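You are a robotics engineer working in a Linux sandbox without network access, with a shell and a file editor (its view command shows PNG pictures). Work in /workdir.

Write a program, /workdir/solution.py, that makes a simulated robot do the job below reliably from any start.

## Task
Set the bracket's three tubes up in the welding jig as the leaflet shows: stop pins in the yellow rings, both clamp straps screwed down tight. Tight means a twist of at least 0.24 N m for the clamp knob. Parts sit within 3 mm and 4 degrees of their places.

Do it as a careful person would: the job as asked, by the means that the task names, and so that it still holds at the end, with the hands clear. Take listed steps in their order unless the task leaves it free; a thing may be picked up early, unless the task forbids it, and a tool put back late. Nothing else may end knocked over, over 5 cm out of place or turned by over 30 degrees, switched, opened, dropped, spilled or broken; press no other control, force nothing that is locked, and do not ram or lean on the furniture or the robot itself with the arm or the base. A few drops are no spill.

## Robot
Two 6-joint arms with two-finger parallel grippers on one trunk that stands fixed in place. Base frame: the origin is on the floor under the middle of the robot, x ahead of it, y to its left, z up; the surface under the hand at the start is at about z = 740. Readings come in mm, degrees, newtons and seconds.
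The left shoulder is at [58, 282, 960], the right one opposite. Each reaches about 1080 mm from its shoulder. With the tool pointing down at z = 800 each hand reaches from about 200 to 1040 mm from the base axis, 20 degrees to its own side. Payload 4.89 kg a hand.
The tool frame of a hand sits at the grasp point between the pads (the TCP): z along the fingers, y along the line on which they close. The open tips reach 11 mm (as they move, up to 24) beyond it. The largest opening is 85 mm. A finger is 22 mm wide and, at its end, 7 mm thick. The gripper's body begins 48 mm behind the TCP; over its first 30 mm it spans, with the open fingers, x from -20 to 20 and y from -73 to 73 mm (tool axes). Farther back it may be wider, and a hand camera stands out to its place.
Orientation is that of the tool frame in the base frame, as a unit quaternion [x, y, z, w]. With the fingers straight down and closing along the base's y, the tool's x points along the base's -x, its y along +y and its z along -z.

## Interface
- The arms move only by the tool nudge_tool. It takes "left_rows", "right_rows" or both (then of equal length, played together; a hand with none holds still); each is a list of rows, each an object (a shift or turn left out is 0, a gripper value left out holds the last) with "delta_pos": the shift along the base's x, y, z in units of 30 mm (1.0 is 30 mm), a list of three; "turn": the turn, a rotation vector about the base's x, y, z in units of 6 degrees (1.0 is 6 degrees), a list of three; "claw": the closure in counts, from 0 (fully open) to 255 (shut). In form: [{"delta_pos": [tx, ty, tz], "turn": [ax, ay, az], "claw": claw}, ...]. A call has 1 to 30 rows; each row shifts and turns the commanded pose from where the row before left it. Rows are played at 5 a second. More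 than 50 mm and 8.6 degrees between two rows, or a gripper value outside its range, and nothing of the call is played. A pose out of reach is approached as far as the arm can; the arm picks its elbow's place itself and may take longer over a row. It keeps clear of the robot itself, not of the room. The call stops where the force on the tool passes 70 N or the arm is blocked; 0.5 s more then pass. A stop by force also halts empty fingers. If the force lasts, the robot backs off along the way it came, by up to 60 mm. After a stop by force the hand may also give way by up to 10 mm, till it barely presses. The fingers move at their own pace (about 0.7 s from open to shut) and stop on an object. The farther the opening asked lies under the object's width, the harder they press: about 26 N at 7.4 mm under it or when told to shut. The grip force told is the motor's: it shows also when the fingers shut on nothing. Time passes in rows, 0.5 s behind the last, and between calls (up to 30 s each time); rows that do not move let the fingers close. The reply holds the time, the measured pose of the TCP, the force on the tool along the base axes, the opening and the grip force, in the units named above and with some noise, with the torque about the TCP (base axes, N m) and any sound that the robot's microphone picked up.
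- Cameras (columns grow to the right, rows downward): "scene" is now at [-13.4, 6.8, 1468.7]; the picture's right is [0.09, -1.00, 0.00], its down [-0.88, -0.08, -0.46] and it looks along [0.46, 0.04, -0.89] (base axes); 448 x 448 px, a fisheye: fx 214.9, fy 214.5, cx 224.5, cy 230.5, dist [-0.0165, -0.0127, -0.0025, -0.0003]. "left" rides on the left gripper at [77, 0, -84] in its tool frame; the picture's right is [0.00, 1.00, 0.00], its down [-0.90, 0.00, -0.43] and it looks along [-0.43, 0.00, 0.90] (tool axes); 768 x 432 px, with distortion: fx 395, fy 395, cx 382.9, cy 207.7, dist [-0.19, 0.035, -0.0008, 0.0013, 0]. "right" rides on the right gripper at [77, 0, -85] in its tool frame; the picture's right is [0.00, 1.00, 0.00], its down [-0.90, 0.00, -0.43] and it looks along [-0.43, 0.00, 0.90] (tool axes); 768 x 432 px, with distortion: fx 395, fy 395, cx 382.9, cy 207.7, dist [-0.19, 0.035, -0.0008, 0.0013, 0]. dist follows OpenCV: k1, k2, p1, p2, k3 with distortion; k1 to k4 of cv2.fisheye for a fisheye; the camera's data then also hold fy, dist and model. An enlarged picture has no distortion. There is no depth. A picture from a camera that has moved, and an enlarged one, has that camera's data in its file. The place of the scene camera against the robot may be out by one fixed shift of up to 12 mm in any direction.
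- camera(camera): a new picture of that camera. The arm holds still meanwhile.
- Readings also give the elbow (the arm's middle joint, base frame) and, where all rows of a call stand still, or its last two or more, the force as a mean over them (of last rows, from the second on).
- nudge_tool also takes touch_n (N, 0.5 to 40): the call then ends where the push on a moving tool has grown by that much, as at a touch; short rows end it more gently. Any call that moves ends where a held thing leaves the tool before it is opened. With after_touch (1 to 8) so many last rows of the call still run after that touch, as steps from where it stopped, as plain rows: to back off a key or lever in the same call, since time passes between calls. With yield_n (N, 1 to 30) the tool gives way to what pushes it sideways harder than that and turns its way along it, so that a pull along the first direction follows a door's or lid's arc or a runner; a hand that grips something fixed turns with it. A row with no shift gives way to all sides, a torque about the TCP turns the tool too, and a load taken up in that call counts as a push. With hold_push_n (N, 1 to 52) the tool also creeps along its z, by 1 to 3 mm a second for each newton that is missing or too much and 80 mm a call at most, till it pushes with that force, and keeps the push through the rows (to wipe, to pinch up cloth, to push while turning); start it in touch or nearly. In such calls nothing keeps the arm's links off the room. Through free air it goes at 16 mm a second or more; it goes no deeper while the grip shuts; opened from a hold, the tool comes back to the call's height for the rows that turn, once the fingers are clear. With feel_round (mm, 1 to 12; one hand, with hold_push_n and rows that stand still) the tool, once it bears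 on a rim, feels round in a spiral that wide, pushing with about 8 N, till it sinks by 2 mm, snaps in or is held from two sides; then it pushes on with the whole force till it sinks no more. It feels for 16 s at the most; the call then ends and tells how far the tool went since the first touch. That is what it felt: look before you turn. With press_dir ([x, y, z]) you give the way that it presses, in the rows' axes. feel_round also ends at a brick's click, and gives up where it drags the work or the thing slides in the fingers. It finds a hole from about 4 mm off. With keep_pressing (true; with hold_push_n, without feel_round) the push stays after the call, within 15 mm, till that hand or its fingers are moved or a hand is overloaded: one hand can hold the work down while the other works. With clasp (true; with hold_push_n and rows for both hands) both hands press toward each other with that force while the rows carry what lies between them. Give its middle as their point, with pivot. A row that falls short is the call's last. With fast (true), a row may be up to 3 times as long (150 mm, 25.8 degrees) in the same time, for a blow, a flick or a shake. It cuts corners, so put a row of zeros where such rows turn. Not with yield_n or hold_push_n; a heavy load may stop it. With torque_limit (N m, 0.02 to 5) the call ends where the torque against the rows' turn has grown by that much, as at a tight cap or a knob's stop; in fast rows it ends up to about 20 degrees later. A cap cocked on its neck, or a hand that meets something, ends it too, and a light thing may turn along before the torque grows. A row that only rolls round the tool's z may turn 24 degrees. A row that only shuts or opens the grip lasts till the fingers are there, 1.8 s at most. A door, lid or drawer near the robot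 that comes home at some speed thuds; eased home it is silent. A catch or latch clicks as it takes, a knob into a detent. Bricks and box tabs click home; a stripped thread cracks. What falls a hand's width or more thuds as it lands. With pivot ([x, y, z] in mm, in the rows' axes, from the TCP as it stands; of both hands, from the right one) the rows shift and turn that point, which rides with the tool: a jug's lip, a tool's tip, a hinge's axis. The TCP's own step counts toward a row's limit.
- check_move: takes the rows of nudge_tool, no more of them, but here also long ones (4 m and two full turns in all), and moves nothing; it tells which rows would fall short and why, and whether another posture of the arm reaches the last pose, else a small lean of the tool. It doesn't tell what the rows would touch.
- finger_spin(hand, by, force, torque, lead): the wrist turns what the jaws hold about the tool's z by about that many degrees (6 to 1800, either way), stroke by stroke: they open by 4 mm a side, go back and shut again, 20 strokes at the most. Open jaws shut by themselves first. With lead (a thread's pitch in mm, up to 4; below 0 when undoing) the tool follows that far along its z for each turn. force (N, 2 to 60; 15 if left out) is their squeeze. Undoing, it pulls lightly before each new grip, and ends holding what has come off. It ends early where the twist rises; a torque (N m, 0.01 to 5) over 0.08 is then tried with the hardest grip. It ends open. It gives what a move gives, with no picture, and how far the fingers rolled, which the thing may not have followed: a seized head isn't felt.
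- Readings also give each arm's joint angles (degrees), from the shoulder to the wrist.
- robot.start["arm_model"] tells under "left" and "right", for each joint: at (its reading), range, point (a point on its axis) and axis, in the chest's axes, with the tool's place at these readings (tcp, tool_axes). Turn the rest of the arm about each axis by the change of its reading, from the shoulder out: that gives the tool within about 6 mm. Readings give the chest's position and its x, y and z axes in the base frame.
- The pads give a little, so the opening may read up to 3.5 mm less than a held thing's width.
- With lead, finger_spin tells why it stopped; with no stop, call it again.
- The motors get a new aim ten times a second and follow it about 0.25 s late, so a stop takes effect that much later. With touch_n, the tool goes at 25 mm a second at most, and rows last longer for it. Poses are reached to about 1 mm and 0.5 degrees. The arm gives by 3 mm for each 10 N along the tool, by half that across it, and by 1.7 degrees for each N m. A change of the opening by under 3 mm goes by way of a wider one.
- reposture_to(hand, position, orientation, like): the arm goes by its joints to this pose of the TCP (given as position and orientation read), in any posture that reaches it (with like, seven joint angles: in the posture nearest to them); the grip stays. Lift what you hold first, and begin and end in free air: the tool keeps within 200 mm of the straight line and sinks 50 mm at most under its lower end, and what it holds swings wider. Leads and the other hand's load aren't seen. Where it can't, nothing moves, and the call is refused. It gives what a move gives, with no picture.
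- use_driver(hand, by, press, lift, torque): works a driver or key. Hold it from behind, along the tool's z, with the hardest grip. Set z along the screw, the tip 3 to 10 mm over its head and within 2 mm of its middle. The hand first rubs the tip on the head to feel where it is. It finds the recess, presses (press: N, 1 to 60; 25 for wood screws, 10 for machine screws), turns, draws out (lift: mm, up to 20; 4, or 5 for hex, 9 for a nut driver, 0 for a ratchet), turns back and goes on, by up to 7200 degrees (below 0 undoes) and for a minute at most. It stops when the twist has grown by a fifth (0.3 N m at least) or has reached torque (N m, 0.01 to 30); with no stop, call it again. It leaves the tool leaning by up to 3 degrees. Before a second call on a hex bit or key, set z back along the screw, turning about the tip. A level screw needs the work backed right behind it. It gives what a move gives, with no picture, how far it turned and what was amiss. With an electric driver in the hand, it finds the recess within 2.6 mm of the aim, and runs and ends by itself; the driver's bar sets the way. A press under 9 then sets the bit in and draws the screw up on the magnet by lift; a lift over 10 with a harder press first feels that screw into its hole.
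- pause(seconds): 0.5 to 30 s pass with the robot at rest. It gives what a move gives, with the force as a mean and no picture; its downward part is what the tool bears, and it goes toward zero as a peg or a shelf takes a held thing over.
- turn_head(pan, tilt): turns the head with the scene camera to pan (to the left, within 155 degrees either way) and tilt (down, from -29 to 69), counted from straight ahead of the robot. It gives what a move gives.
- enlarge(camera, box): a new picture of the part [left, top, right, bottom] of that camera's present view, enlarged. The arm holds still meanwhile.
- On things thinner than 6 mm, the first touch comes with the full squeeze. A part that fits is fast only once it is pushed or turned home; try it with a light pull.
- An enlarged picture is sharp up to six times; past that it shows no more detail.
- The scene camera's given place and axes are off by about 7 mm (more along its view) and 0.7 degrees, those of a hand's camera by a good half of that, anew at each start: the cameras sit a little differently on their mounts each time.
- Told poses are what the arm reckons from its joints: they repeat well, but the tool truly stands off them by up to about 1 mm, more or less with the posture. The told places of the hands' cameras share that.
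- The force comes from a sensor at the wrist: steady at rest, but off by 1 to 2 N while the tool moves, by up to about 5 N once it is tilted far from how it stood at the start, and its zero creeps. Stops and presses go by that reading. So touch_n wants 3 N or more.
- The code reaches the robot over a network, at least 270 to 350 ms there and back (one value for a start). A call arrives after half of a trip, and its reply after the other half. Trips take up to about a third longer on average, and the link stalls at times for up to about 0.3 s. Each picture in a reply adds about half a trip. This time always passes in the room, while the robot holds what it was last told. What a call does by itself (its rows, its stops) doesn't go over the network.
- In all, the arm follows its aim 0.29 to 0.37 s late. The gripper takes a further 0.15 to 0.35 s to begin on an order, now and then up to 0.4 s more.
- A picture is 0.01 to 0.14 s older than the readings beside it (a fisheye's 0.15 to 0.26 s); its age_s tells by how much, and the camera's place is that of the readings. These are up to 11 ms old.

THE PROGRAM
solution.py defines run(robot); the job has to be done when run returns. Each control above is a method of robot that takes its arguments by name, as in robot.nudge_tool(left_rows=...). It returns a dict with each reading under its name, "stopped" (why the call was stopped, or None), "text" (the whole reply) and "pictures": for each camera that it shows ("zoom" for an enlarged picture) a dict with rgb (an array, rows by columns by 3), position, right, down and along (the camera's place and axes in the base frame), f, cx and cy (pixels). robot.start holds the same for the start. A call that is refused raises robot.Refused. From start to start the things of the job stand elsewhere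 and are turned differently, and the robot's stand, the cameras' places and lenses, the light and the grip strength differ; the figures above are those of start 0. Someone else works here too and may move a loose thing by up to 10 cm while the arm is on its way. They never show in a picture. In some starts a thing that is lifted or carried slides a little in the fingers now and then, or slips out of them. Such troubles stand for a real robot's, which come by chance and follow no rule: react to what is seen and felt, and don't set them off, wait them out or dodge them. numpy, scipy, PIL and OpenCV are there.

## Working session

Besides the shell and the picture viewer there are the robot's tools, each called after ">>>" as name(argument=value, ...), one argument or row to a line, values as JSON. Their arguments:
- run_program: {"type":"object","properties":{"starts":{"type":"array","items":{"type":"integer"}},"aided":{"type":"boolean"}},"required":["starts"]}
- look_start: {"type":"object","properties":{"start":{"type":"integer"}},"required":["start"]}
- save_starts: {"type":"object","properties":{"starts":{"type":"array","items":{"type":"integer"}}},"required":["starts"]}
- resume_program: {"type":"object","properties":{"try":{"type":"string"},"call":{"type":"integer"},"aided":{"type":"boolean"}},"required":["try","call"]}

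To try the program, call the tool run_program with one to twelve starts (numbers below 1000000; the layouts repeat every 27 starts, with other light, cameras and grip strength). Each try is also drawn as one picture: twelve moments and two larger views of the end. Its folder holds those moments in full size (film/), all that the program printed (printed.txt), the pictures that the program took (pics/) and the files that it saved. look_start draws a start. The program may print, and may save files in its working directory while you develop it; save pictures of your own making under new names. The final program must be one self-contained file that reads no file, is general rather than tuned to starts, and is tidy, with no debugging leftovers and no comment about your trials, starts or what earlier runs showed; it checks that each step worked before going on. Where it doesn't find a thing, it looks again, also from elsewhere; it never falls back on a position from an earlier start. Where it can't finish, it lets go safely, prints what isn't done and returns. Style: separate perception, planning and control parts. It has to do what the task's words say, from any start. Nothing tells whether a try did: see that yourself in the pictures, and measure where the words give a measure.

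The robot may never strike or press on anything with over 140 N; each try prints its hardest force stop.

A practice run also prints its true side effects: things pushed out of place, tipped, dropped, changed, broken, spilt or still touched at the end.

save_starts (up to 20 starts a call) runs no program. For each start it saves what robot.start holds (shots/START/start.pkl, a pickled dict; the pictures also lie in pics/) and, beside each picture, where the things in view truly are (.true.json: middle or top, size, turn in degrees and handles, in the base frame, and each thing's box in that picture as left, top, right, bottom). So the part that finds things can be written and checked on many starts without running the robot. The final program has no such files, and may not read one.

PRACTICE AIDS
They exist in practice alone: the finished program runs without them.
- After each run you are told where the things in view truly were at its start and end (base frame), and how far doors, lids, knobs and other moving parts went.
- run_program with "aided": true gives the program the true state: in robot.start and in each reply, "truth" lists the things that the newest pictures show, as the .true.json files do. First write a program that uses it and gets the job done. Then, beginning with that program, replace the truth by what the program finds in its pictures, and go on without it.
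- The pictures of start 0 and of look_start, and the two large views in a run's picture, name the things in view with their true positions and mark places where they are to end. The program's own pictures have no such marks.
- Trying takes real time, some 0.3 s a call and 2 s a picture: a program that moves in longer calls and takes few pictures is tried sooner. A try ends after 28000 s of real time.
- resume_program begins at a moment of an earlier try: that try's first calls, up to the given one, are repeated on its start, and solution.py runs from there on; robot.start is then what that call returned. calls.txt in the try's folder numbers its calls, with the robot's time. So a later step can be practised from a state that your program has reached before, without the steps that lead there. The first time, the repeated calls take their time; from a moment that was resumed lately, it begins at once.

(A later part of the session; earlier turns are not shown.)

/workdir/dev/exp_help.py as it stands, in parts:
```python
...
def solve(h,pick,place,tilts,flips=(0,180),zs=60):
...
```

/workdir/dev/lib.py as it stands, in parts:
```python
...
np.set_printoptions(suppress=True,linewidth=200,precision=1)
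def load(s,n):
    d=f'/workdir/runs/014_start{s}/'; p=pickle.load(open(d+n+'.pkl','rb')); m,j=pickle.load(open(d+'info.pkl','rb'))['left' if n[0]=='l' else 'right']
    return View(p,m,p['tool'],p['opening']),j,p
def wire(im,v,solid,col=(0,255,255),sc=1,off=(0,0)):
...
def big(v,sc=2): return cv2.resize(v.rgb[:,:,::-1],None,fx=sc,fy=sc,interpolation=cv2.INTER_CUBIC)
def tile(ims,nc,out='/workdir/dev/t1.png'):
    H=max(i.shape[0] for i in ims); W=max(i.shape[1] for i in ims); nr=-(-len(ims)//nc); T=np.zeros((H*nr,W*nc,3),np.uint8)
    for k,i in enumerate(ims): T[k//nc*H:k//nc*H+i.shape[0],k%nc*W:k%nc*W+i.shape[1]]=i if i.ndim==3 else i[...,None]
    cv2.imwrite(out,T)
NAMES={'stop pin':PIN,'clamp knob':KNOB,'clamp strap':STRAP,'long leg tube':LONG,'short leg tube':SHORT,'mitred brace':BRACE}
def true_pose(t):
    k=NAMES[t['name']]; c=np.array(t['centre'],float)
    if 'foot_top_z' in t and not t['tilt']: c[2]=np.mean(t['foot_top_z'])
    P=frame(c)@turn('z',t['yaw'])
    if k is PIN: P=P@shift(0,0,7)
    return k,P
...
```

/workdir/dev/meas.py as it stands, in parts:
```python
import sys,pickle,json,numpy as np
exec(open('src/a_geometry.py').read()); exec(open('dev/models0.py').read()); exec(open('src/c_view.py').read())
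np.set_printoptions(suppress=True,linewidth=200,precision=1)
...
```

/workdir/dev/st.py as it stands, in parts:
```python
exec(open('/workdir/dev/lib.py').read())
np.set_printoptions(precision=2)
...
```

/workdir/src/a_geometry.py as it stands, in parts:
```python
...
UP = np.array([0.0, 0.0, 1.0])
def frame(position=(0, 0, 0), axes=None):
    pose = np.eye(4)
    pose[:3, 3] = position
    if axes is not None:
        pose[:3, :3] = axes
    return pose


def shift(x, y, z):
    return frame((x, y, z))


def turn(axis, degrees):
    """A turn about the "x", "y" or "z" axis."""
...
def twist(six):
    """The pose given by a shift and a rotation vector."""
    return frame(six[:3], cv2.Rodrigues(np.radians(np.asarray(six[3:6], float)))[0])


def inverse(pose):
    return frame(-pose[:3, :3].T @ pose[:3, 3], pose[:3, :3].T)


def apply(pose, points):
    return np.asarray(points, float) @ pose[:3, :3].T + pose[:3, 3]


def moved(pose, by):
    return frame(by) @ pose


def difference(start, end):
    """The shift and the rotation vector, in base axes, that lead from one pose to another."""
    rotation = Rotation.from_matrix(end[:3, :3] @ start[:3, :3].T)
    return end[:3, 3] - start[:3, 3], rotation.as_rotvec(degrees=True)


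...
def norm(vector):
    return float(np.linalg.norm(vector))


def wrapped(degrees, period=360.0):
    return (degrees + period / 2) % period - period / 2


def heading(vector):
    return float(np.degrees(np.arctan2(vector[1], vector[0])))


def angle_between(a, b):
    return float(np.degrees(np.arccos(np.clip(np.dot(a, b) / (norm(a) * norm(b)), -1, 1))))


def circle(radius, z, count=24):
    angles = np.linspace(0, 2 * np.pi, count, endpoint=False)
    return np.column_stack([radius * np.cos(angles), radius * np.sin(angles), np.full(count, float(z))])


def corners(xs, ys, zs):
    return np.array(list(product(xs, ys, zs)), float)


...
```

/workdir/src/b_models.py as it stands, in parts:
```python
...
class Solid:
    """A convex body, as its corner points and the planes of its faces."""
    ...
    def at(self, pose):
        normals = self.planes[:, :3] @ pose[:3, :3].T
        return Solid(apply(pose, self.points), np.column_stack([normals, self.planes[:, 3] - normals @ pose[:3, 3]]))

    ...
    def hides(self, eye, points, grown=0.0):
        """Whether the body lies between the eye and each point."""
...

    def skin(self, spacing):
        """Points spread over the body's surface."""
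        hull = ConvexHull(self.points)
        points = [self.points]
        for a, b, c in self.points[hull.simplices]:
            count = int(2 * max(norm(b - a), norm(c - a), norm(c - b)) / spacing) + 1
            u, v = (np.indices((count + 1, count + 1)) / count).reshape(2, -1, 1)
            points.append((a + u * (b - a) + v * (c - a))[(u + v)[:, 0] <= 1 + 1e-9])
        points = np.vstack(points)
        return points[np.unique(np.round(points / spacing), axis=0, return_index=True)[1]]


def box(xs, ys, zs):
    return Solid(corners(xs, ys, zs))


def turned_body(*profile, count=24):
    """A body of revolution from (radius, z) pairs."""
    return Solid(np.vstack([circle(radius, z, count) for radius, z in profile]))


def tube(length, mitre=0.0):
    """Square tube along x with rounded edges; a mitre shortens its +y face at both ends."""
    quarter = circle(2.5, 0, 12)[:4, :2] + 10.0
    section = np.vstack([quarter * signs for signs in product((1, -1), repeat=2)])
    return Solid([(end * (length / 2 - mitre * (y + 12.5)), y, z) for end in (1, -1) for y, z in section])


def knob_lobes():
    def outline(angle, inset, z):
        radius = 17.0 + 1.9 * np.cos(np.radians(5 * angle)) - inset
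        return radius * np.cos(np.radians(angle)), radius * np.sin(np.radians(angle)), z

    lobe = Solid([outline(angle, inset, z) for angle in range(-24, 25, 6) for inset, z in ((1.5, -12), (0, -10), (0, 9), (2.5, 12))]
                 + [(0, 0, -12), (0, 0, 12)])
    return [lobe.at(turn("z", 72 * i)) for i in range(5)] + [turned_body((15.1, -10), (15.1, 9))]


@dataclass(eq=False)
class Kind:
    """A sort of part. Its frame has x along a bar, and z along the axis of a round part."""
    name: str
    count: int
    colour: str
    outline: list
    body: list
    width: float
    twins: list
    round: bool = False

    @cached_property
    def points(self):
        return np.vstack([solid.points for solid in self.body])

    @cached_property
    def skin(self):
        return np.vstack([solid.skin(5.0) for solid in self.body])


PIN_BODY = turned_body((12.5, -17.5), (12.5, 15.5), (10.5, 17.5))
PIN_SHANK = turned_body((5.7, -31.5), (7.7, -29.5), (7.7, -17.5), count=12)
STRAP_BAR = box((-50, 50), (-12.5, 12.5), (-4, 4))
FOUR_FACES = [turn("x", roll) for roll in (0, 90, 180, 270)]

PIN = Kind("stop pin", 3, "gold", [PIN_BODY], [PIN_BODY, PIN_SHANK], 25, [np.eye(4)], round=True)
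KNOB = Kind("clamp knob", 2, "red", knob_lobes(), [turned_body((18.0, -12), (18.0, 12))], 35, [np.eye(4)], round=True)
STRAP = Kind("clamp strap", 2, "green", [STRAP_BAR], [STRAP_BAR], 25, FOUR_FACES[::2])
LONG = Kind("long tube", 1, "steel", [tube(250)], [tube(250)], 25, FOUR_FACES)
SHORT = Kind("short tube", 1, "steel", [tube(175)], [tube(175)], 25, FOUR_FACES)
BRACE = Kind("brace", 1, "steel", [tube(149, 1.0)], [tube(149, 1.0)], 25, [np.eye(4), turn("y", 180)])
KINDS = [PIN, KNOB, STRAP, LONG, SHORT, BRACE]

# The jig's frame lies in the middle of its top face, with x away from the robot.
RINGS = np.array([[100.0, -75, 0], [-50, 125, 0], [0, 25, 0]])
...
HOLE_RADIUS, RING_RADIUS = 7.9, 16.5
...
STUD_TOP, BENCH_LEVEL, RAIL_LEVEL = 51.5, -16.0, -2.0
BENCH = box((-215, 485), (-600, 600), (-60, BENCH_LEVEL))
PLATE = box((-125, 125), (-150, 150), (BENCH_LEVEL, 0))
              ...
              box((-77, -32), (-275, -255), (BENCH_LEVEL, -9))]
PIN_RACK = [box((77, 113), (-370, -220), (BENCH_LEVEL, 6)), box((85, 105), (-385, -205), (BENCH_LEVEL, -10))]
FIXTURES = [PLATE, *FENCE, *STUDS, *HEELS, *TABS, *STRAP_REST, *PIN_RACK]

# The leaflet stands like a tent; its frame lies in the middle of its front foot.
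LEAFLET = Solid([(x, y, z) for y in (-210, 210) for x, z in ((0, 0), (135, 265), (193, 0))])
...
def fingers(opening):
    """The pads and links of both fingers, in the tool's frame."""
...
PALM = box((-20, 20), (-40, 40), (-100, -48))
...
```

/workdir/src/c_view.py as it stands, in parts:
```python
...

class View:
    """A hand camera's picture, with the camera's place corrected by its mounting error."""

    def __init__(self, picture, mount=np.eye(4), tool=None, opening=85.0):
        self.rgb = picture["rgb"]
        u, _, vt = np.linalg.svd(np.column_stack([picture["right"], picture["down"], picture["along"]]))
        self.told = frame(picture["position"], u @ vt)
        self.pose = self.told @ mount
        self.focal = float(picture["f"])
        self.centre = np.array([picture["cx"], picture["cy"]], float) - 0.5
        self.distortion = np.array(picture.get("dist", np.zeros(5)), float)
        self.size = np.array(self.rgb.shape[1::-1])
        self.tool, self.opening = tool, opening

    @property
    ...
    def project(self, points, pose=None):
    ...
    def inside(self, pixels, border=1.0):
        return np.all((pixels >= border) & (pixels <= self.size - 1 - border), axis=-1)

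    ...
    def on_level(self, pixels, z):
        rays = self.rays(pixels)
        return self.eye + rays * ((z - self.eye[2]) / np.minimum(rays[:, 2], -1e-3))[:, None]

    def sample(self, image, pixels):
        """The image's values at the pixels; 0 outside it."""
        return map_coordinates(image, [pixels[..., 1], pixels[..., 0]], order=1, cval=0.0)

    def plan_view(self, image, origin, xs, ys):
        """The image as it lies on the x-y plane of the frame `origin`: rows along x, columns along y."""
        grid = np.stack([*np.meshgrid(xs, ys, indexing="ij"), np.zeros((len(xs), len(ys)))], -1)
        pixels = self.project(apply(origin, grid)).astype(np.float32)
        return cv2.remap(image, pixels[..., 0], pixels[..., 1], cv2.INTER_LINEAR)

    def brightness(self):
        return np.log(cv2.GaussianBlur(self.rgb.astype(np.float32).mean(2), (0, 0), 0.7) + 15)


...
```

View /workdir/dev/t1.png

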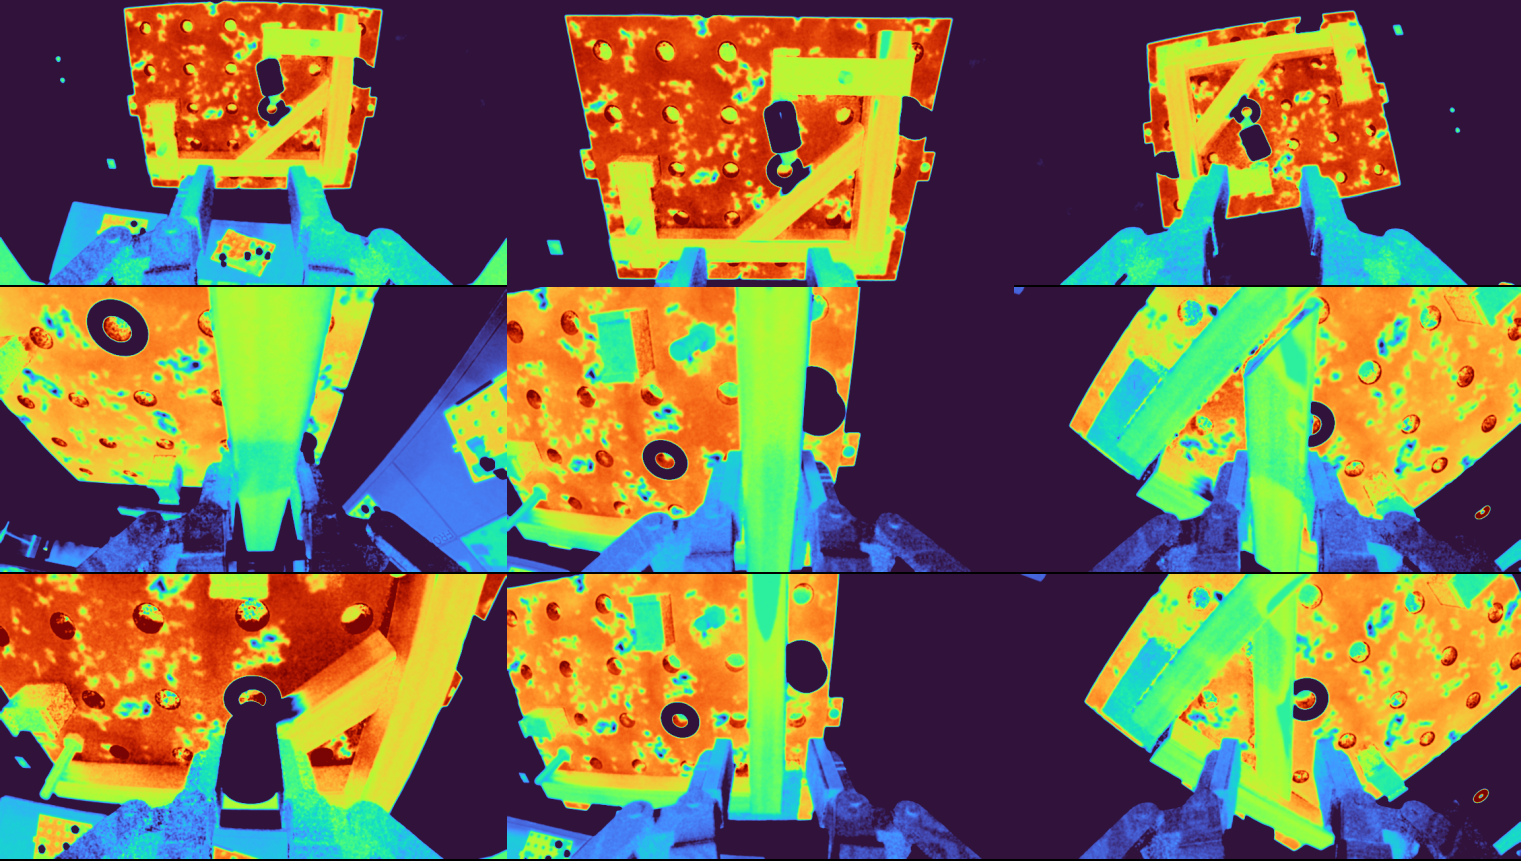

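```bash
cd /workdir && python - <<'EOF'
import re
s=open('src/b_models.py').read()
s=s.replace('''    def skin(self, spacing):''','''    @cached_property
    def creases(self):
        """Points along the edges, each with the edge's direction, its share of the length, and both faces' normals."""
        hull = ConvexHull(self.points)
        normals = hull.equations[:, :3]
        rows = []
        for face, neighbours in enumerate(hull.neighbors):
            for corner, other in enumerate(neighbours):
                if other > face and normals[face] @ normals[other] < 0.9999:
                    a, b = self.points[np.delete(hull.simplices[face], corner)]
                    count = int(np.clip(norm(b - a) // 2, 1, 40))
                    rows += [(a + (b - a) * (i + 0.5) / count, (b - a) / count, normals[face], normals[other])
                             for i in range(count)]
        return np.array(rows).transpose(1, 0, 2)

    def skin(self, spacing):''')
s=s.replace('''def knob_lobes():''','''def tube_top(length, mitre=0.0):
    """The top face alone: a tube's sides mirror whatever it lies on."""
    return Solid([(end * (length / 2 - mitre * (y + 12.5)), y, z) for end in (1, -1) for y in (-12, 12) for z in (11.5, 12.3)])


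def knob_lobes():''')
a=s.index('def knob_lobes():'); b=s.index('@dataclass(eq=False)')
s=s[:a]+'''def knob_outline():
    def rim(angle, inset, z):
        radius = 17.0 + 1.8 * np.cos(np.radians(5 * angle)) - inset
        return radius * np.cos(np.radians(angle)), radius * np.sin(np.radians(angle)), z

    lobe = Solid([rim(angle, inset, z) for angle in range(-24, 25, 8) for inset, z in ((1.5, -2), (0, 0), (0, 10), (1.8, 12))])
    hub = turned_body((11, -12), (11, 0), count=16)
    return [lobe.at(turn("z", 72 * i)) for i in range(5)] + [turned_body((15.3, -1), (15.3, 11), count=15), hub]


'''+s[b:]
s=s.replace('knob_lobes()','knob_outline()').replace('[tube(250)], [tube(250)]','[tube_top(250)], [tube(250)]').replace('[tube(175)], [tube(175)]','[tube_top(175)], [tube(175)]').replace('[tube(149, 1.0)], [tube(149, 1.0)]','[tube_top(149, 1.0)], [tube(149, 1.0)]')
s=s.replace('box((77, 113), (-370, -220), (BENCH_LEVEL, 6)), box((85, 105), (-385, -205), (BENCH_LEVEL, -10))','box((76, 113), (-375, -225), (BENCH_LEVEL, 6)), box((85, 105), (-388, -212), (BENCH_LEVEL, -10))')
s=s.replace('''# The leaflet stands''','''RING_MARKS = [turned_body((RING_RADIUS + 1, -0.2), (RING_RADIUS + 1, 0.2), count=12).at(frame(ring)) for ring in RINGS]

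# The leaflet stands''').replace('*PIN_RACK]\n\nRING_MARKS','*PIN_RACK]\nRING_MARKS')
s=s.replace('''# The jig's frame lies''','''
@dataclass(eq=False)
class Part:
    kind: Kind
    pose: np.ndarray
    placed: bool = False

    @property
    def centre(self):
        return self.pose[:3, 3]

    def solids(self):
        return [solid.at(self.pose) for solid in self.kind.body]


# The jig's frame lies''')
open('src/b_models.py','w').write(s)
s=open('src/c_view.py').read()
s=s.replace('''    def __init__(self, picture, mount=np.eye(4), tool=None, opening=85.0):''','''    def __init__(self, picture, mount, tool, opening, wood=None):''')
s=s.replace('''        self.tool, self.opening = tool, opening
''','''        self.tool, self.opening, self.wood = tool, opening, wood
''')
s=s.replace('''    def brightness(self):''','''    @cached_property
    def hand(self):
        return [solid.at(self.tool) for solid in (*fingers(round(self.opening)), PALM)]

    @cached_property
    def log_colour(self):
        return np.log(cv2.GaussianBlur(self.rgb.astype(np.float32), (0, 0), 0.8) + 4)

    @cached_property
    def likeness(self):
        """How much each pixel looks like each material, from 0 to 1, judged against the bench's wood."""
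        red, green, blue = np.moveaxis(self.log_colour - self.wood.astype(np.float32), -1, 0)
        cold, vivid = (blue - red) / 0.56, 2 * green - red - blue
        warm = red - green + 0.4 * vivid > 0
        neutral = ramp(np.abs(vivid), 0.3, 0.2)
        return {"gold": ramp(vivid, 0.1, 0.44) * warm,
                "green": ramp(vivid, 0.2, 0.8) * ~warm,
                "red": ramp(-vivid, 0.15, 0.6),
                "steel": ramp(cold, 0.4, 0.64) * ramp(cold, 0.95, 0.8) * ramp(green, -1.3, -0.8) * neutral,
                "grey": ramp(cold, 0.15, 0.35) * ramp(cold, 0.95, 0.8) * neutral}

    def brightness(self):''')
s=s.replace('''class View:''','''def ramp(values, zero_at, one_at):
    return np.clip((values - zero_at) / (one_at - zero_at), 0, 1)


class View:''',1)
open('src/c_view.py','w').write(s)
s=open('dev/lib.py').read()
s=s.replace("return View(p,m,p['tool'],p['opening']),j,p","""v=View(p,m,p['tool'],p['opening']); k=(s,n[0])
    if k not in WOOD:
        WOOD[k]=None; WOOD[k]=wood_colour([load(s,n[0]+'c%d'%i)[0] for i in range(5)],j)
    v.wood=WOOD[k]
    return v,j,p""").replace("def load(","WOOD={}\ndef load(",1)
open('dev/lib.py','w').write(s)
EOF
cat > src/d_parts.py <<'EOF'


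# ======================================================================================
# Perception: the loose parts and the leaflet
# ======================================================================================

FLAT = np.array([15, 15, 0.01, 0.01, 0.01, 15])
FREE = np.array([15, 15, 8, 12, 12, 15])


def hidden(view, points, solids, grown=0.0):
    """Whether any of the solids lies between the camera and each point."""
    flags = np.zeros(len(points), bool)
    if len(points):
        low, high = np.minimum(points.min(0), view.eye) - grown, np.maximum(points.max(0), view.eye) + grown
        for solid in solids:
            if (solid.high > low).all() and (solid.low < high).all():
                flags |= solid.hides(view.eye, points, grown)
    return flags


def beyond(view, points):
    """Points farther along the same lines of sight."""
    return view.eye + 1.6 * (points - view.eye)


def in_sight(view, points, solids=()):
    return view.inside(view.project(points), 4) & ~hidden(view, points, view.hand, 1.0) & ~hidden(view, points, solids, 0.5)


def wood_colour(views, jig):
    """The bench's colour around the jig as this camera shows it."""
    grid = corners(np.arange(-200, 130, 10), np.arange(-400, 401, 10), [BENCH_LEVEL])
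    points = apply(jig, grid[(grid[:, 0] < -140) | (np.abs(grid[:, 1]) > 175)])
    samples = []
    for view in views:
        columns, rows = view.project(points[in_sight(view, points)]).round().astype(int).T
        samples.append(view.log_colour[rows, columns])
    samples = np.vstack(samples)
    return np.median(samples - samples[:, 1:2], 0) + np.median(samples[:, 1])


def silhouette(kind, pose, view):
    """Points on a part's outline, the outward normal at each, and the length of outline that each stands for."""
    eye = apply(inverse(pose), view.eye)
    pieces = []
    for solid in kind.outline:
        points, edges, first, second = solid.creases
        rays = points - eye
        rim = (np.sum(rays * first, 1) > 0) != (np.sum(rays * second, 1) > 0)
        rim[rim] = ~np.any([other.hides(eye, eye + 2 * rays[rim], -0.1) for other in kind.outline if other is not solid], 0)
        normals = np.cross(edges[rim], rays[rim] / np.linalg.norm(rays[rim], axis=1, keepdims=True))
        normals *= np.sign(np.sum(normals * (first + second)[rim], 1, keepdims=True))
        pieces.append((points[rim], normals))
    points, normals = (np.vstack(column) for column in zip(*pieces))
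    lengths = np.maximum(np.linalg.norm(normals, axis=1), 1e-9)
    return apply(pose, points), (normals / lengths[:, None]) @ pose[:3, :3].T, lengths


@dataclass
class Match:
    """A pose fitted to pictures; `seen` and `found` are lengths of outline on the part's four sides."""
    kind: Kind
    pose: np.ndarray
    seen: np.ndarray
    found: np.ndarray

    @property
    def score(self):
        return 2 * self.found.sum() - self.seen.sum()

    @property
    def share(self):
        return self.found.sum() / max(self.seen.sum(), 1.0)

    @property
    def good(self):
        return self.found.sum() > 30 and self.share > 0.6 and np.all(self.found > 0.3 * (self.seen - 10))

    @property
    def whole(self):
        return self.good and self.found.min() > 6


class Fitter:
    """Fits parts' outlines to pictures, leaving out what other things hide or share a colour with."""

    def __init__(self, views, scene, ignoring=None):
        self.views = views
        self.others = [part for part in scene.parts if part is not ignoring]
        self.screens = scene.obstacles(ignoring)
        self.rings = [ring.at(scene.jig) for ring in RING_MARKS]

    def lookalikes(self, colour):
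        solids = [solid for part in self.others if part.kind.colour == colour for solid in part.solids()]
        return solids + (self.rings if colour == "gold" else [])

    def edges(self, kind, pose, view, span):
        """The visible outline, and how far outside each of its points the colour truly ends."""
        points, normals, lengths = silhouette(kind, pose, view)
        nearer = view.eye - points
        nearer = points + 3 * nearer / np.linalg.norm(nearer, axis=1, keepdims=True)
        usable = in_sight(view, nearer, self.screens)
        usable &= ~hidden(view, beyond(view, points + normals), self.lookalikes(kind.colour), 0.5)
        points, normals, lengths = points[usable], normals[usable], lengths[usable]
        pixel = np.linalg.norm(points - view.eye, axis=1) / view.focal
        steps = np.linspace(-1, 1, 33) * (span + 2 * pixel)[:, None]
        lines = view.project(points[:, None] + steps[..., None] * normals[:, None])
        profile = view.sample(view.likeness[kind.colour], lines) - 0.5
        last = np.cumsum(profile, 1).argmax(1).clip(0, 31)
        rows = np.arange(len(points))
        inner, outer = profile[rows, last], profile[rows, last + 1]
        crossed = (inner > 0) & (outer <= 0) & view.inside(lines[rows, last + 1])
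        offsets = steps[rows, last] + (steps[:, 1] - steps[:, 0]) * inner / np.maximum(inner - outer, 1e-3) * crossed
        return points, normals, lengths, pixel, offsets, crossed

    def fit(self, kind, guess, slack, axes=np.eye(3), spans=(9, 9, 5, 3, 2, 1.2, 1.2)):
        """The best pose near the guess; `slack` is its spread in shift and turn along the given axes."""
        basis = np.kron(np.eye(2), axes)
        prior = basis @ np.diag(1 / np.square(slack)) @ basis.T
        pose = guess
        for span in spans:
            information, pull = prior.copy(), prior @ np.concatenate(difference(pose, guess))
            for view in self.views:
                points, normals, lengths, pixel, offsets, crossed = self.edges(kind, pose, view, span)
                rows = np.hstack([normals, np.radians(np.cross(points - pose[:3, 3], normals))])
                scale = 0.3 * span + 0.3 * pixel
                weights = lengths / 8 * np.where(crossed, 1, 0.3 * (span > 4)) / (scale ** 2 + offsets ** 2)
                information += (rows.T * weights) @ rows
                pull += rows.T @ (weights * offsets)
            step = np.linalg.solve(information, pull)
            pose = frame(pose[:3, 3] + step[:3], twist(step)[:3, :3] @ pose[:3, :3])
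        return self.judge(kind, pose)

    def judge(self, kind, pose):
        seen, found = np.zeros(4), np.zeros(4)
        for view in self.views:
            _, normals, lengths, pixel, offsets, crossed = self.edges(kind, pose, view, 2.5)
            local = normals @ (view.pose if kind.round else pose)[:3, :3]
            side = np.round(np.arctan2(0.8 * local[:, 1], local[:, 0]) / (np.pi / 2)).astype(int) % 4
            tolerance = (1.5 if kind.colour == "steel" else 0.6) + pixel
            seen += np.bincount(side, lengths, 4)
            found += np.bincount(side, lengths * crossed * ramp(np.abs(offsets), 1.3 * tolerance, 0.5 * tolerance), 4)
        return Match(kind, pose, seen, found)


def levelled(kind, pose):
    """The nearest attitude in which the part rests on a flat surface, about the same middle."""
    if kind.round:
        axis = pose[:3, 2]
        if abs(axis[2]) < 0.7:
            return frame(pose[:3, 3]) @ turn("z", heading(axis)) @ turn("y", 90)
        return frame(pose[:3, 3]) @ turn("z", heading(pose[:3, 0])) @ turn("x", 0 if axis[2] > 0 else 180)
    pose = max((pose @ twin for twin in kind.twins), key=lambda twin: twin[2, 2])
    return frame(pose[:3, 3]) @ turn("z", heading(pose[:3, 0]))


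def set_on(kind, pose, level):
    return moved(pose, UP * (level - apply(pose, kind.points)[:, 2].min()))


def lean_of(kind, pose):
    return angle_between(pose[:3, 2], levelled(kind, pose)[:3, 2])


def point_shank(fitter, pose):
    """A lying pin's pose, turned so that its shank is at the end where the pictures show grey."""
    def greyness(option):
        points = apply(option, corners((-3, 0, 3), (-3, 0, 3), (-22, -25, -28)))
        values = np.concatenate([view.sample(view.likeness["grey"], view.project(points[in_sight(view, points, PIN_BODY.at(option))]))
                                 for view in fitter.views])
        return (values.sum() + 2) / (len(values) + 5)

    return max((pose, pose @ turn("y", 180)), key=greyness)


def fit_loose(fitter, scene, kind, guess):
    """A loose part's pose near the guess: resting flat if that explains the pictures, else leaning."""
    slack = FREE * ([1, 1, 1, 0.1, 1, 1] if kind.colour == "steel" else 1)
    match = fitter.fit(kind, guess, slack, turn("z", heading(guess[:3, 0]))[:3, :3])
    rests = [set_on(kind, levelled(kind, match.pose), level) for level in scene.levels_at(match.pose[:3, 3])]
    rest = min(rests, key=lambda pose: abs(pose[2, 3] - match.pose[2, 3]))
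    flat = fitter.fit(kind, rest, FLAT, spans=(5, 3, 2, 1.2, 1.2))
    if flat.share > match.share - 0.08 and (lean_of(kind, match.pose) < 7 or flat.share > match.share - 0.02):
        match = flat
    if kind is PIN and abs(match.pose[2, 2]) < 0.7:
        match.pose = point_shank(fitter, match.pose)
    return match


def patches(fitter, scene, view, colour):
    """Unexplained patches of a colour, each as points on a level a little over the bench."""
    step, level = 2.5, scene.jig @ shift(0, 0, BENCH_LEVEL + 22)
    xs, ys = np.arange(BENCH.low[0] - 10, 400, step), np.arange(BENCH.low[1] + 10, BENCH.high[1] - 10, step)
    mask = (view.plan_view(view.likeness[colour], level, xs, ys) > 0.5).astype(np.uint8)
    grid = apply(level, np.stack([*np.meshgrid(xs, ys, indexing="ij"), np.zeros(mask.shape)], -1))
    points = beyond(view, grid[mask > 0])
    mask[mask > 0] = ~hidden(view, points, fitter.lookalikes(colour) + view.hand + [scene.leaflet], 2.0)
    size = 6 if colour == "steel" else 3
    count, labels = cv2.connectedComponents(cv2.morphologyEx(mask, cv2.MORPH_OPEN, np.ones((size, size), np.uint8)))
    found = [grid[labels == label] for label in range(1, count)]
    return [points for points in found if (1200 if colour == "steel" else 250) < len(points) * step ** 2 < 14000]


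def guesses(scene, view, kind, patch):
    """Poses in which a part of this kind could make the patch."""
    middle = patch.mean(0)
    yaw = heading(np.linalg.svd(patch - middle, full_matrices=False)[2][0])
    attitudes = {PIN: [np.eye(4)] + [turn("z", yaw + by) @ turn("y", 90) for by in (0, 45, 90, 135)],
                 KNOB: [turn("z", by) @ turn("x", flip) for by in (0, 36) for flip in (0, 180)],
                 STRAP: [turn("z", yaw) @ turn("x", roll) for roll in (0, 35, -35)],
                 BRACE: [turn("z", yaw), turn("z", yaw + 180)]}.get(kind, [turn("z", yaw)])
    for attitude, level in product(attitudes, scene.levels_at(middle)):
        pose = set_on(kind, attitude, level)
        height = apply(pose, np.vstack([solid.points for solid in kind.outline]))[:, 2].mean()
        yield moved(pose, view.on_level(view.project(middle), height)[0] * [1, 1, 0])


def discover(views, scene):
    """Adds the parts that the views show and the scene does not hold yet."""
    for colour, view in product(("gold", "red", "green", "steel"), views):
        for patch in patches(Fitter(views, scene), scene, view, colour):
            fitter = Fitter(views, scene)
            tries = [fitter.fit(kind, guess, FLAT, spans=(12, 8, 4, 2)) for kind in scene.missing() if kind.colour == colour
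                     for guess in guesses(scene, view, kind, patch)]
            tries = sorted(tries, key=lambda match: -match.score)[:3]
            best = max((fit_loose(fitter, scene, match.kind, match.pose) for match in tries),
                       key=lambda match: match.score, default=None)
            if best is not None and best.whole:
                scene.parts.append(Part(best.kind, best.pose))


def find_leaflet(views, jig):
    """The leaflet's pose: pale paper inside its front face's border, and none outside it."""
    slope = np.array([135, 0, 265]) / np.hypot(135, 265)
    foot = [(y, 1) for y in np.linspace(-195, 195, 14)]
    sides = [(y, rise) for y in (-205, 205) for rise in (20, 50, 80, 110)]
    inner = np.array([(0, y, 0) + slope * (rise + 4) for y, rise in foot + sides])
    outer = np.array([(-7, y, 0) for y, _ in foot] + [(0, y * 1.06, 0) + slope * rise for y, rise in sides])
    papers = []
    for view in views:
        paper = view.likeness["grey"] * ramp(view.log_colour[..., 1] - view.wood[1], -0.6, -0.3)
        pixels = np.indices(view.size[::-1] // 4)[::-1].reshape(2, -1).T * 4 + 1.5
        clear = ~hidden(view, view.eye + 400 * view.rays(pixels), view.hand)
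        clear = cv2.resize(clear.reshape(view.size[::-1] // 4).astype(np.float32), tuple(view.size))
        papers.append(cv2.GaussianBlur((paper - 0.5) * clear, (0, 0), 1.5))

    def best_of(xs, ys, yaws):
        places = corners(xs, ys, [BENCH_LEVEL])
        best = (-np.inf,)
        for yaw in yaws:
            points = apply(jig, places[:, None] + apply(turn("z", yaw), np.vstack([inner, outer])))
            values = sum(view.sample(paper, view.project(points)) for view, paper in zip(views, papers))
            scores = values[:, :len(inner)].sum(1) - values[:, len(inner):].sum(1)
            best = max(best, (scores.max(), *places[scores.argmax(), :2], yaw))
        return best

    _, x, y, yaw = best_of(np.arange(130, 340, 8), np.arange(-300, 301, 12), np.arange(-30, 31, 3))
    score, x, y, yaw = best_of(x + np.arange(-8, 9, 2), y + np.arange(-18, 19, 3), yaw + np.arange(-3, 3.1, 1))
    return jig @ shift(x, y, BENCH_LEVEL) @ turn("z", yaw) if score > 6 else None


class Scene:
    """What is known of the workplace."""

    def __init__(self, jig):
        self.jig, self.parts = jig, []
        self.fixtures = [solid.at(jig) for solid in (BENCH, *FIXTURES)]
        self.leaflet = Solid(LEAFLET.points * [1, 2, 1]).at(jig @ shift(150, 0, BENCH_LEVEL))

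    def obstacles(self, without=None):
        return self.fixtures + [self.leaflet] + [solid for part in self.parts if part is not without for solid in part.solids()]

    def missing(self):
        return [kind for kind in KINDS if sum(part.kind is kind for part in self.parts) < kind.count]

    def levels_at(self, point):
        """The heights of the surfaces that a part around this point could rest on."""
        x, y, _ = apply(inverse(self.jig), point)
        outside = max(abs(x) - PLATE.high[0], abs(y) - PLATE.high[1])
        levels = [BENCH_LEVEL] * int(outside > -25) + [0.0] * int(outside < 15)
        levels += [RAIL_LEVEL] * int(abs(x + 55) < 60 and abs(y + 265) < 80)
        return [self.jig[2, 3] + level for level in levels]
EOF
sed -i 's/in_sight(view, points, PIN_BODY.at(option))/in_sight(view, points, [PIN_BODY.at(option)])/' src/d_parts.py
cat >> dev/lib.py <<'EOF'
def draw(im,v,kind,pose,sc=1,col=(255,0,255)):
    P,N,_=silhouette(kind,pose,v); q=(v.project(P)+0.5)*sc-0.5
    for x in q[v.inside(v.project(P))]: cv2.circle(im,tuple(np.round(x*16).astype(int).tolist()),10,col,-1,cv2.LINE_AA,4)
def err(part,truth):
    c=[(t,*true_pose(t)) for t in truth if NAMES.get(t['name']) is part.kind]
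    X=apply(part.pose,(0,0,-7)) if part.kind is PIN else part.centre
    t,k,P=min(c,key=lambda e:norm(np.array(e[0]['centre'])-X)); ctr=np.array(t['centre'],float); ctr[2]=np.mean(t['foot_top_z'])
    lean=angle_between(part.pose[:3,2],UP); dy=wrapped(heading(part.pose[:3,0])-t['yaw'],{PIN:1e-9,KNOB:72,BRACE:360}.get(k,180))
    return f"{k.name[-5:]} {X-ctr} dyaw {dy:.1f} lean {lean:.0f}/{t['tilt']}"
EOF
cat > dev/p1.py <<'EOF'
exec(open('/workdir/dev/lib.py').read())
ims=[]
for s in (0,4,6,10,14,24):
    t0=time.time(); v,j,p=load(s,'rc0'); sc=Scene(j)
    Lf=find_leaflet([load(s,n)[0] for n in ('rc0','rc1','rc2','rw0')],j); t1=time.time()
    print(s,'leaflet',None if Lf is None else (apply(inverse(j),Lf[:3,3]),heading(Lf[:3,0])),round(t1-t0,1))
    if Lf is not None: sc.leaflet=LEAFLET.at(Lf)
    for h in 'rl':
        V=[load(s,h+n)[0] for n in ('w0','w1')]; discover(V,sc)
    print('  time',round(time.time()-t1,1),'missing',[k.name for k in sc.missing()])
    for q in sc.parts: print('   ',err(q,p['truth']))
    for n in ('rw0','lw0'):
        v=load(s,n)[0]; im=big(v,1); wire(im,v,sc.leaflet)
        for q in sc.parts: draw(im,v,q.kind,q.pose)
        ims.append(im)
    pickle.dump([(KINDS.index(q.kind),q.pose) for q in sc.parts]+[Lf],open(f'dev/scene{s}.pkl','wb'))
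tile(ims[:8],2)
EOF
python dev/p1.py
```

```text
0 leaflet (array([174.,  18., -16.]), -5.08658536837407) 0.5
  time 2.0 missing []
    p pin [ 2.1  0.5 -0.5] dyaw 0.0 lean 7/0
    p pin [ 1.1 -1.2  0.5] dyaw -0.0 lean 90/90
    p pin [ 2.9 -0.3 -0.8] dyaw -0.0 lean 9/0
     knob [1.8 0.5 0.5] dyaw -16.6 lean 0/0
     knob [ 1.5 -0.3  0.5] dyaw -18.2 lean 0/0
    strap [ 1.9 -0.6  0.5] dyaw 0.5 lean 0/0
    strap [ 1.  -0.1  0.5] dyaw 0.2 lean 0/0
     tube [0.4 0.8 0.5] dyaw 0.4 lean 0/0
    brace [ 0.3 -0.6  0.5] dyaw -0.0 lean 0/0
     tube [0.  0.8 0.5] dyaw -0.1 lean 0/0
4 leaflet (array([ 236., -117.,  -16.]), -10.051519662985648) 0.5
  time 1.5 missing []
    p pin [ 1.5  3.  -5.5] dyaw -0.0 lean 8/0
    p pin [ 1.5  1.2 -1.6] dyaw 0.0 lean 8/0
    p pin [ 3.1 -1.4 -2.6] dyaw -0.0 lean 7/0
     knob [1.8 2.5 5.6] dyaw -18.6 lean 172/0
     knob [ 0.9 -0.5  9. ] dyaw -18.6 lean 177/0
    strap [ 0.9 -0.5 -0.4] dyaw 0.1 lean 41/36
    strap [ 0.3 -0.7  0.1] dyaw -0.3 lean 0/0
    brace [-0.4 -1.8  0.1] dyaw -0.4 lean 0/0
     tube [-0.7  0.4  0.1] dyaw 0.3 lean 0/0
     tube [ 1.9 -0.6 -6.9] dyaw -0.1 lean 1/0
6 leaflet (array([182.,  99., -16.]), 6.029512181227283) 0.4
  time 1.7 missing []
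    p pin [ 1.1  4.  -5.7] dyaw 0.0 lean 8/0
    p pin [0.5 2.  0.2] dyaw 0.0 lean 99/90
    p pin [ 2.5  2.1 -2. ] dyaw -0.0 lean 11/0
     knob [ 0.2  0.8 10.7] dyaw -18.3 lean 173/0
     knob [0.1 0.5 9.5] dyaw -18.0 lean 177/0
    strap [-0.4  0.9  0.6] dyaw 0.4 lean 36/11
    strap [0.4 0.7 1.9] dyaw 0.2 lean 15/0
     tube [-0.2 -1.   0.3] dyaw 0.0 lean 0/0
     tube [ 0.2 -0.6  0.3] dyaw 0.2 lean 0/0
    brace [-1.2  0.7  0.3] dyaw 0.8 lean 0/0
10 leaflet (array([242., -45., -16.]), -5.886487139429283) 0.4
  time 1.8 missing []
    p pin [ 1.   1.4 -2. ] dyaw -0.0 lean 8/0
    p pin [ 2.3 -0.1 -5. ] dyaw -0.0 lean 6/0
    p pin [ 1.7  0.3 -1.2] dyaw -0.0 lean 7/0
     knob [ 1.8 -3.1  1. ] dyaw -17.4 lean 180/0
     knob [-1.1 -0.4 11. ] dyaw -17.0 lean 175/0
    strap [ 0.9 -0.1 -2. ] dyaw 0.2 lean 46/44
    strap [-0.9 -0.3  1. ] dyaw 0.1 lean 0/0
     tube [-1.8 -2.9  1. ] dyaw -0.2 lean 0/0
    brace [-2.9 -0.2  1. ] dyaw 0.4 lean 0/0
     tube [-2.8 -2.3  1. ] dyaw -0.6 lean 0/0
14 leaflet (array([208.,  96., -16.]), 16.05338982968562) 0.4
  time 1.8 missing ['stop pin']
    p pin [ 3.6  1.3 -5. ] dyaw 0.0 lean 7/0
    p pin [ 2.3  1.9 -0.5] dyaw 0.0 lean 10/0
     knob [2.  0.4 1. ] dyaw -17.6 lean 0/0
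     knob [1.4 0.8 1. ] dyaw -17.8 lean 0/0
    strap [ 1.  -0.1  2.4] dyaw 0.7 lean 9/0
    strap [1.8 0.7 1. ] dyaw -0.7 lean 0/0
     tube [ 1.3 -2.2  1. ] dyaw 0.4 lean 0/0
    brace [ 1.2  3.8 -4.5] dyaw 11.6 lean 8/0
     tube [ 0.3 -1.3  1. ] dyaw -0.3 lean 0/0
24 leaflet (array([228.,  18., -16.]), 10.849431834788476) 0.4
  time 1.7 missing []
    p pin [ 1.6  0.3 -3.2] dyaw 0.0 lean 8/0
    p pin [ 0.8 -0.2 -3.5] dyaw 0.0 lean 5/0
    p pin [ 0.  -1.3 -0.6] dyaw 0.0 lean 12/0
     knob [ 1.8 -4.6  0.1] dyaw -18.6 lean 180/0
     knob [366.8 161.4   0.1] dyaw -11.3 lean 0/0
    strap [-0.6 -1.2 -2. ] dyaw -0.1 lean 43/39
    strap [-1.2 -2.4  2.7] dyaw -0.3 lean 7/0
     tube [-0.5 -6.   0.1] dyaw -0.6 lean 0/0
    brace [-3.1 -0.5  0.1] dyaw 0.3 lean 0/0
     tube [-1.9 -0.9  0.1] dyaw 0.4 lean 0/0
```

```bash
cd /workdir && cat > dev/p2.py <<'EOF'
exec(open('/workdir/dev/lib.py').read())
ims=[]
def crop(v,k,P,m,r=None):
    c=v.project(P[:3,3]); d=norm(P[:3,3]-v.eye); r=r or int(36*v.focal/d); sc=125/r
    M=np.array([[sc,0,125-(c[0]+0.5)*sc+0.5*sc-0.5],[0,sc,125-(c[1]+0.5)*sc+0.5*sc-0.5]])
    out=[]
    for src in (v.rgb[:,:,::-1],cv2.cvtColor((v.likeness[k.colour]*255).astype(np.uint8),cv2.COLOR_GRAY2BGR)):
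        im=cv2.warpAffine(np.ascontiguousarray(src),M,(250,250),flags=cv2.INTER_CUBIC)
        X,_,_=silhouette(k,m.pose,v)
        for x in v.project(X)@M[:,:2].T+M[:,2]: cv2.circle(im,tuple(np.round(x*16).astype(int).tolist()),16,(255,0,255),-1,cv2.LINE_AA,4)
        out.append(im)
    return np.hstack(out)
import collections; S=collections.defaultdict(list)
for s in (0,4,6,10,14,24):
  for f in sorted(glob.glob(f'runs/014_start{s}/[rl][wh]*.pkl')):
    n=f[-7:-4]; v,j,p=load(s,n); sc=Scene(j); sc.leaflet=LEAFLET.at(pickle.load(open(f'dev/scene{s}.pkl','rb'))[-1])
    for t in p['truth']:
        if t['name'] in NAMES and not t['tilt']:
            k,P=true_pose(t)
            if k is KNOB: P=P@turn('z',-18)
            if not in_sight(v,P[None,:3,3])[0]: continue
            F=Fitter([v],sc); m=F.fit(k,P,FLAT,spans=(3,2,1.5,1.2))
            pts,nor,ln,px,off,cr=F.edges(k,m.pose,v,2.5)
            if cr.sum()>15:
                S[k.name,'far' if px.mean()>0.9 else 'near'].append((np.median(off[cr]),np.median(off[cr]/px[cr]),np.std(off[cr]),m.share,px.mean()))
                if s in(4,6) and k in (PIN,KNOB) and len(ims)<18 and n in('rw0','rw1','rh0','rh3','rh6') and np.random.rand()<.6: ims.append(crop(v,k,P,m))
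np.set_printoptions(precision=2)
for k,x in sorted(S.items()): print(k,len(x),np.median(x,0),np.std(x,0))
tile(ims,3)
EOF
python dev/p2.py
```

```text
('brace', 'far') 13 [-0.47 -0.36  0.44  0.95  1.31] [0.3  0.22 0.32 0.03 0.32]
('brace', 'near') 14 [-0.15 -0.33  0.29  0.97  0.5 ] [0.15 0.29 0.09 0.01 0.07]
('clamp knob', 'far') 24 [-0.25 -0.2   0.44  0.99  1.27] [0.32 0.2  0.17 0.04 0.31]
('clamp knob', 'near') 39 [-0.14 -0.25  0.34  0.97  0.56] [0.14 0.26 0.09 0.02 0.11]
('clamp strap', 'far') 21 [-0.14 -0.14  0.76  0.95  1.24] [0.22 0.15 0.24 0.03 0.32]
('clamp strap', 'near') 36 [-0.12 -0.21  0.26  0.99  0.56] [0.16 0.27 0.08 0.04 0.08]
('long tube', 'far') 18 [-0.45 -0.37  0.59  0.99  1.29] [0.23 0.11 0.19 0.01 0.32]
('long tube', 'near') 11 [-0.19 -0.4   0.2   1.    0.53] [0.19 0.32 0.1  0.02 0.08]
('short tube', 'far') 12 [-0.46 -0.41  0.6   0.98  1.24] [0.25 0.15 0.18 0.02 0.35]
('short tube', 'near') 13 [-0.17 -0.34  0.23  1.    0.55] [0.12 0.25 0.05 0.01 0.13]
('stop pin', 'far') 34 [-1.17 -0.77  0.88  0.69  1.33] [0.37 0.29 0.32 0.12 0.32]
('stop pin', 'near') 38 [-0.53 -0.99  0.4   0.85  0.56] [0.21 0.45 0.14 0.11 0.12]
```

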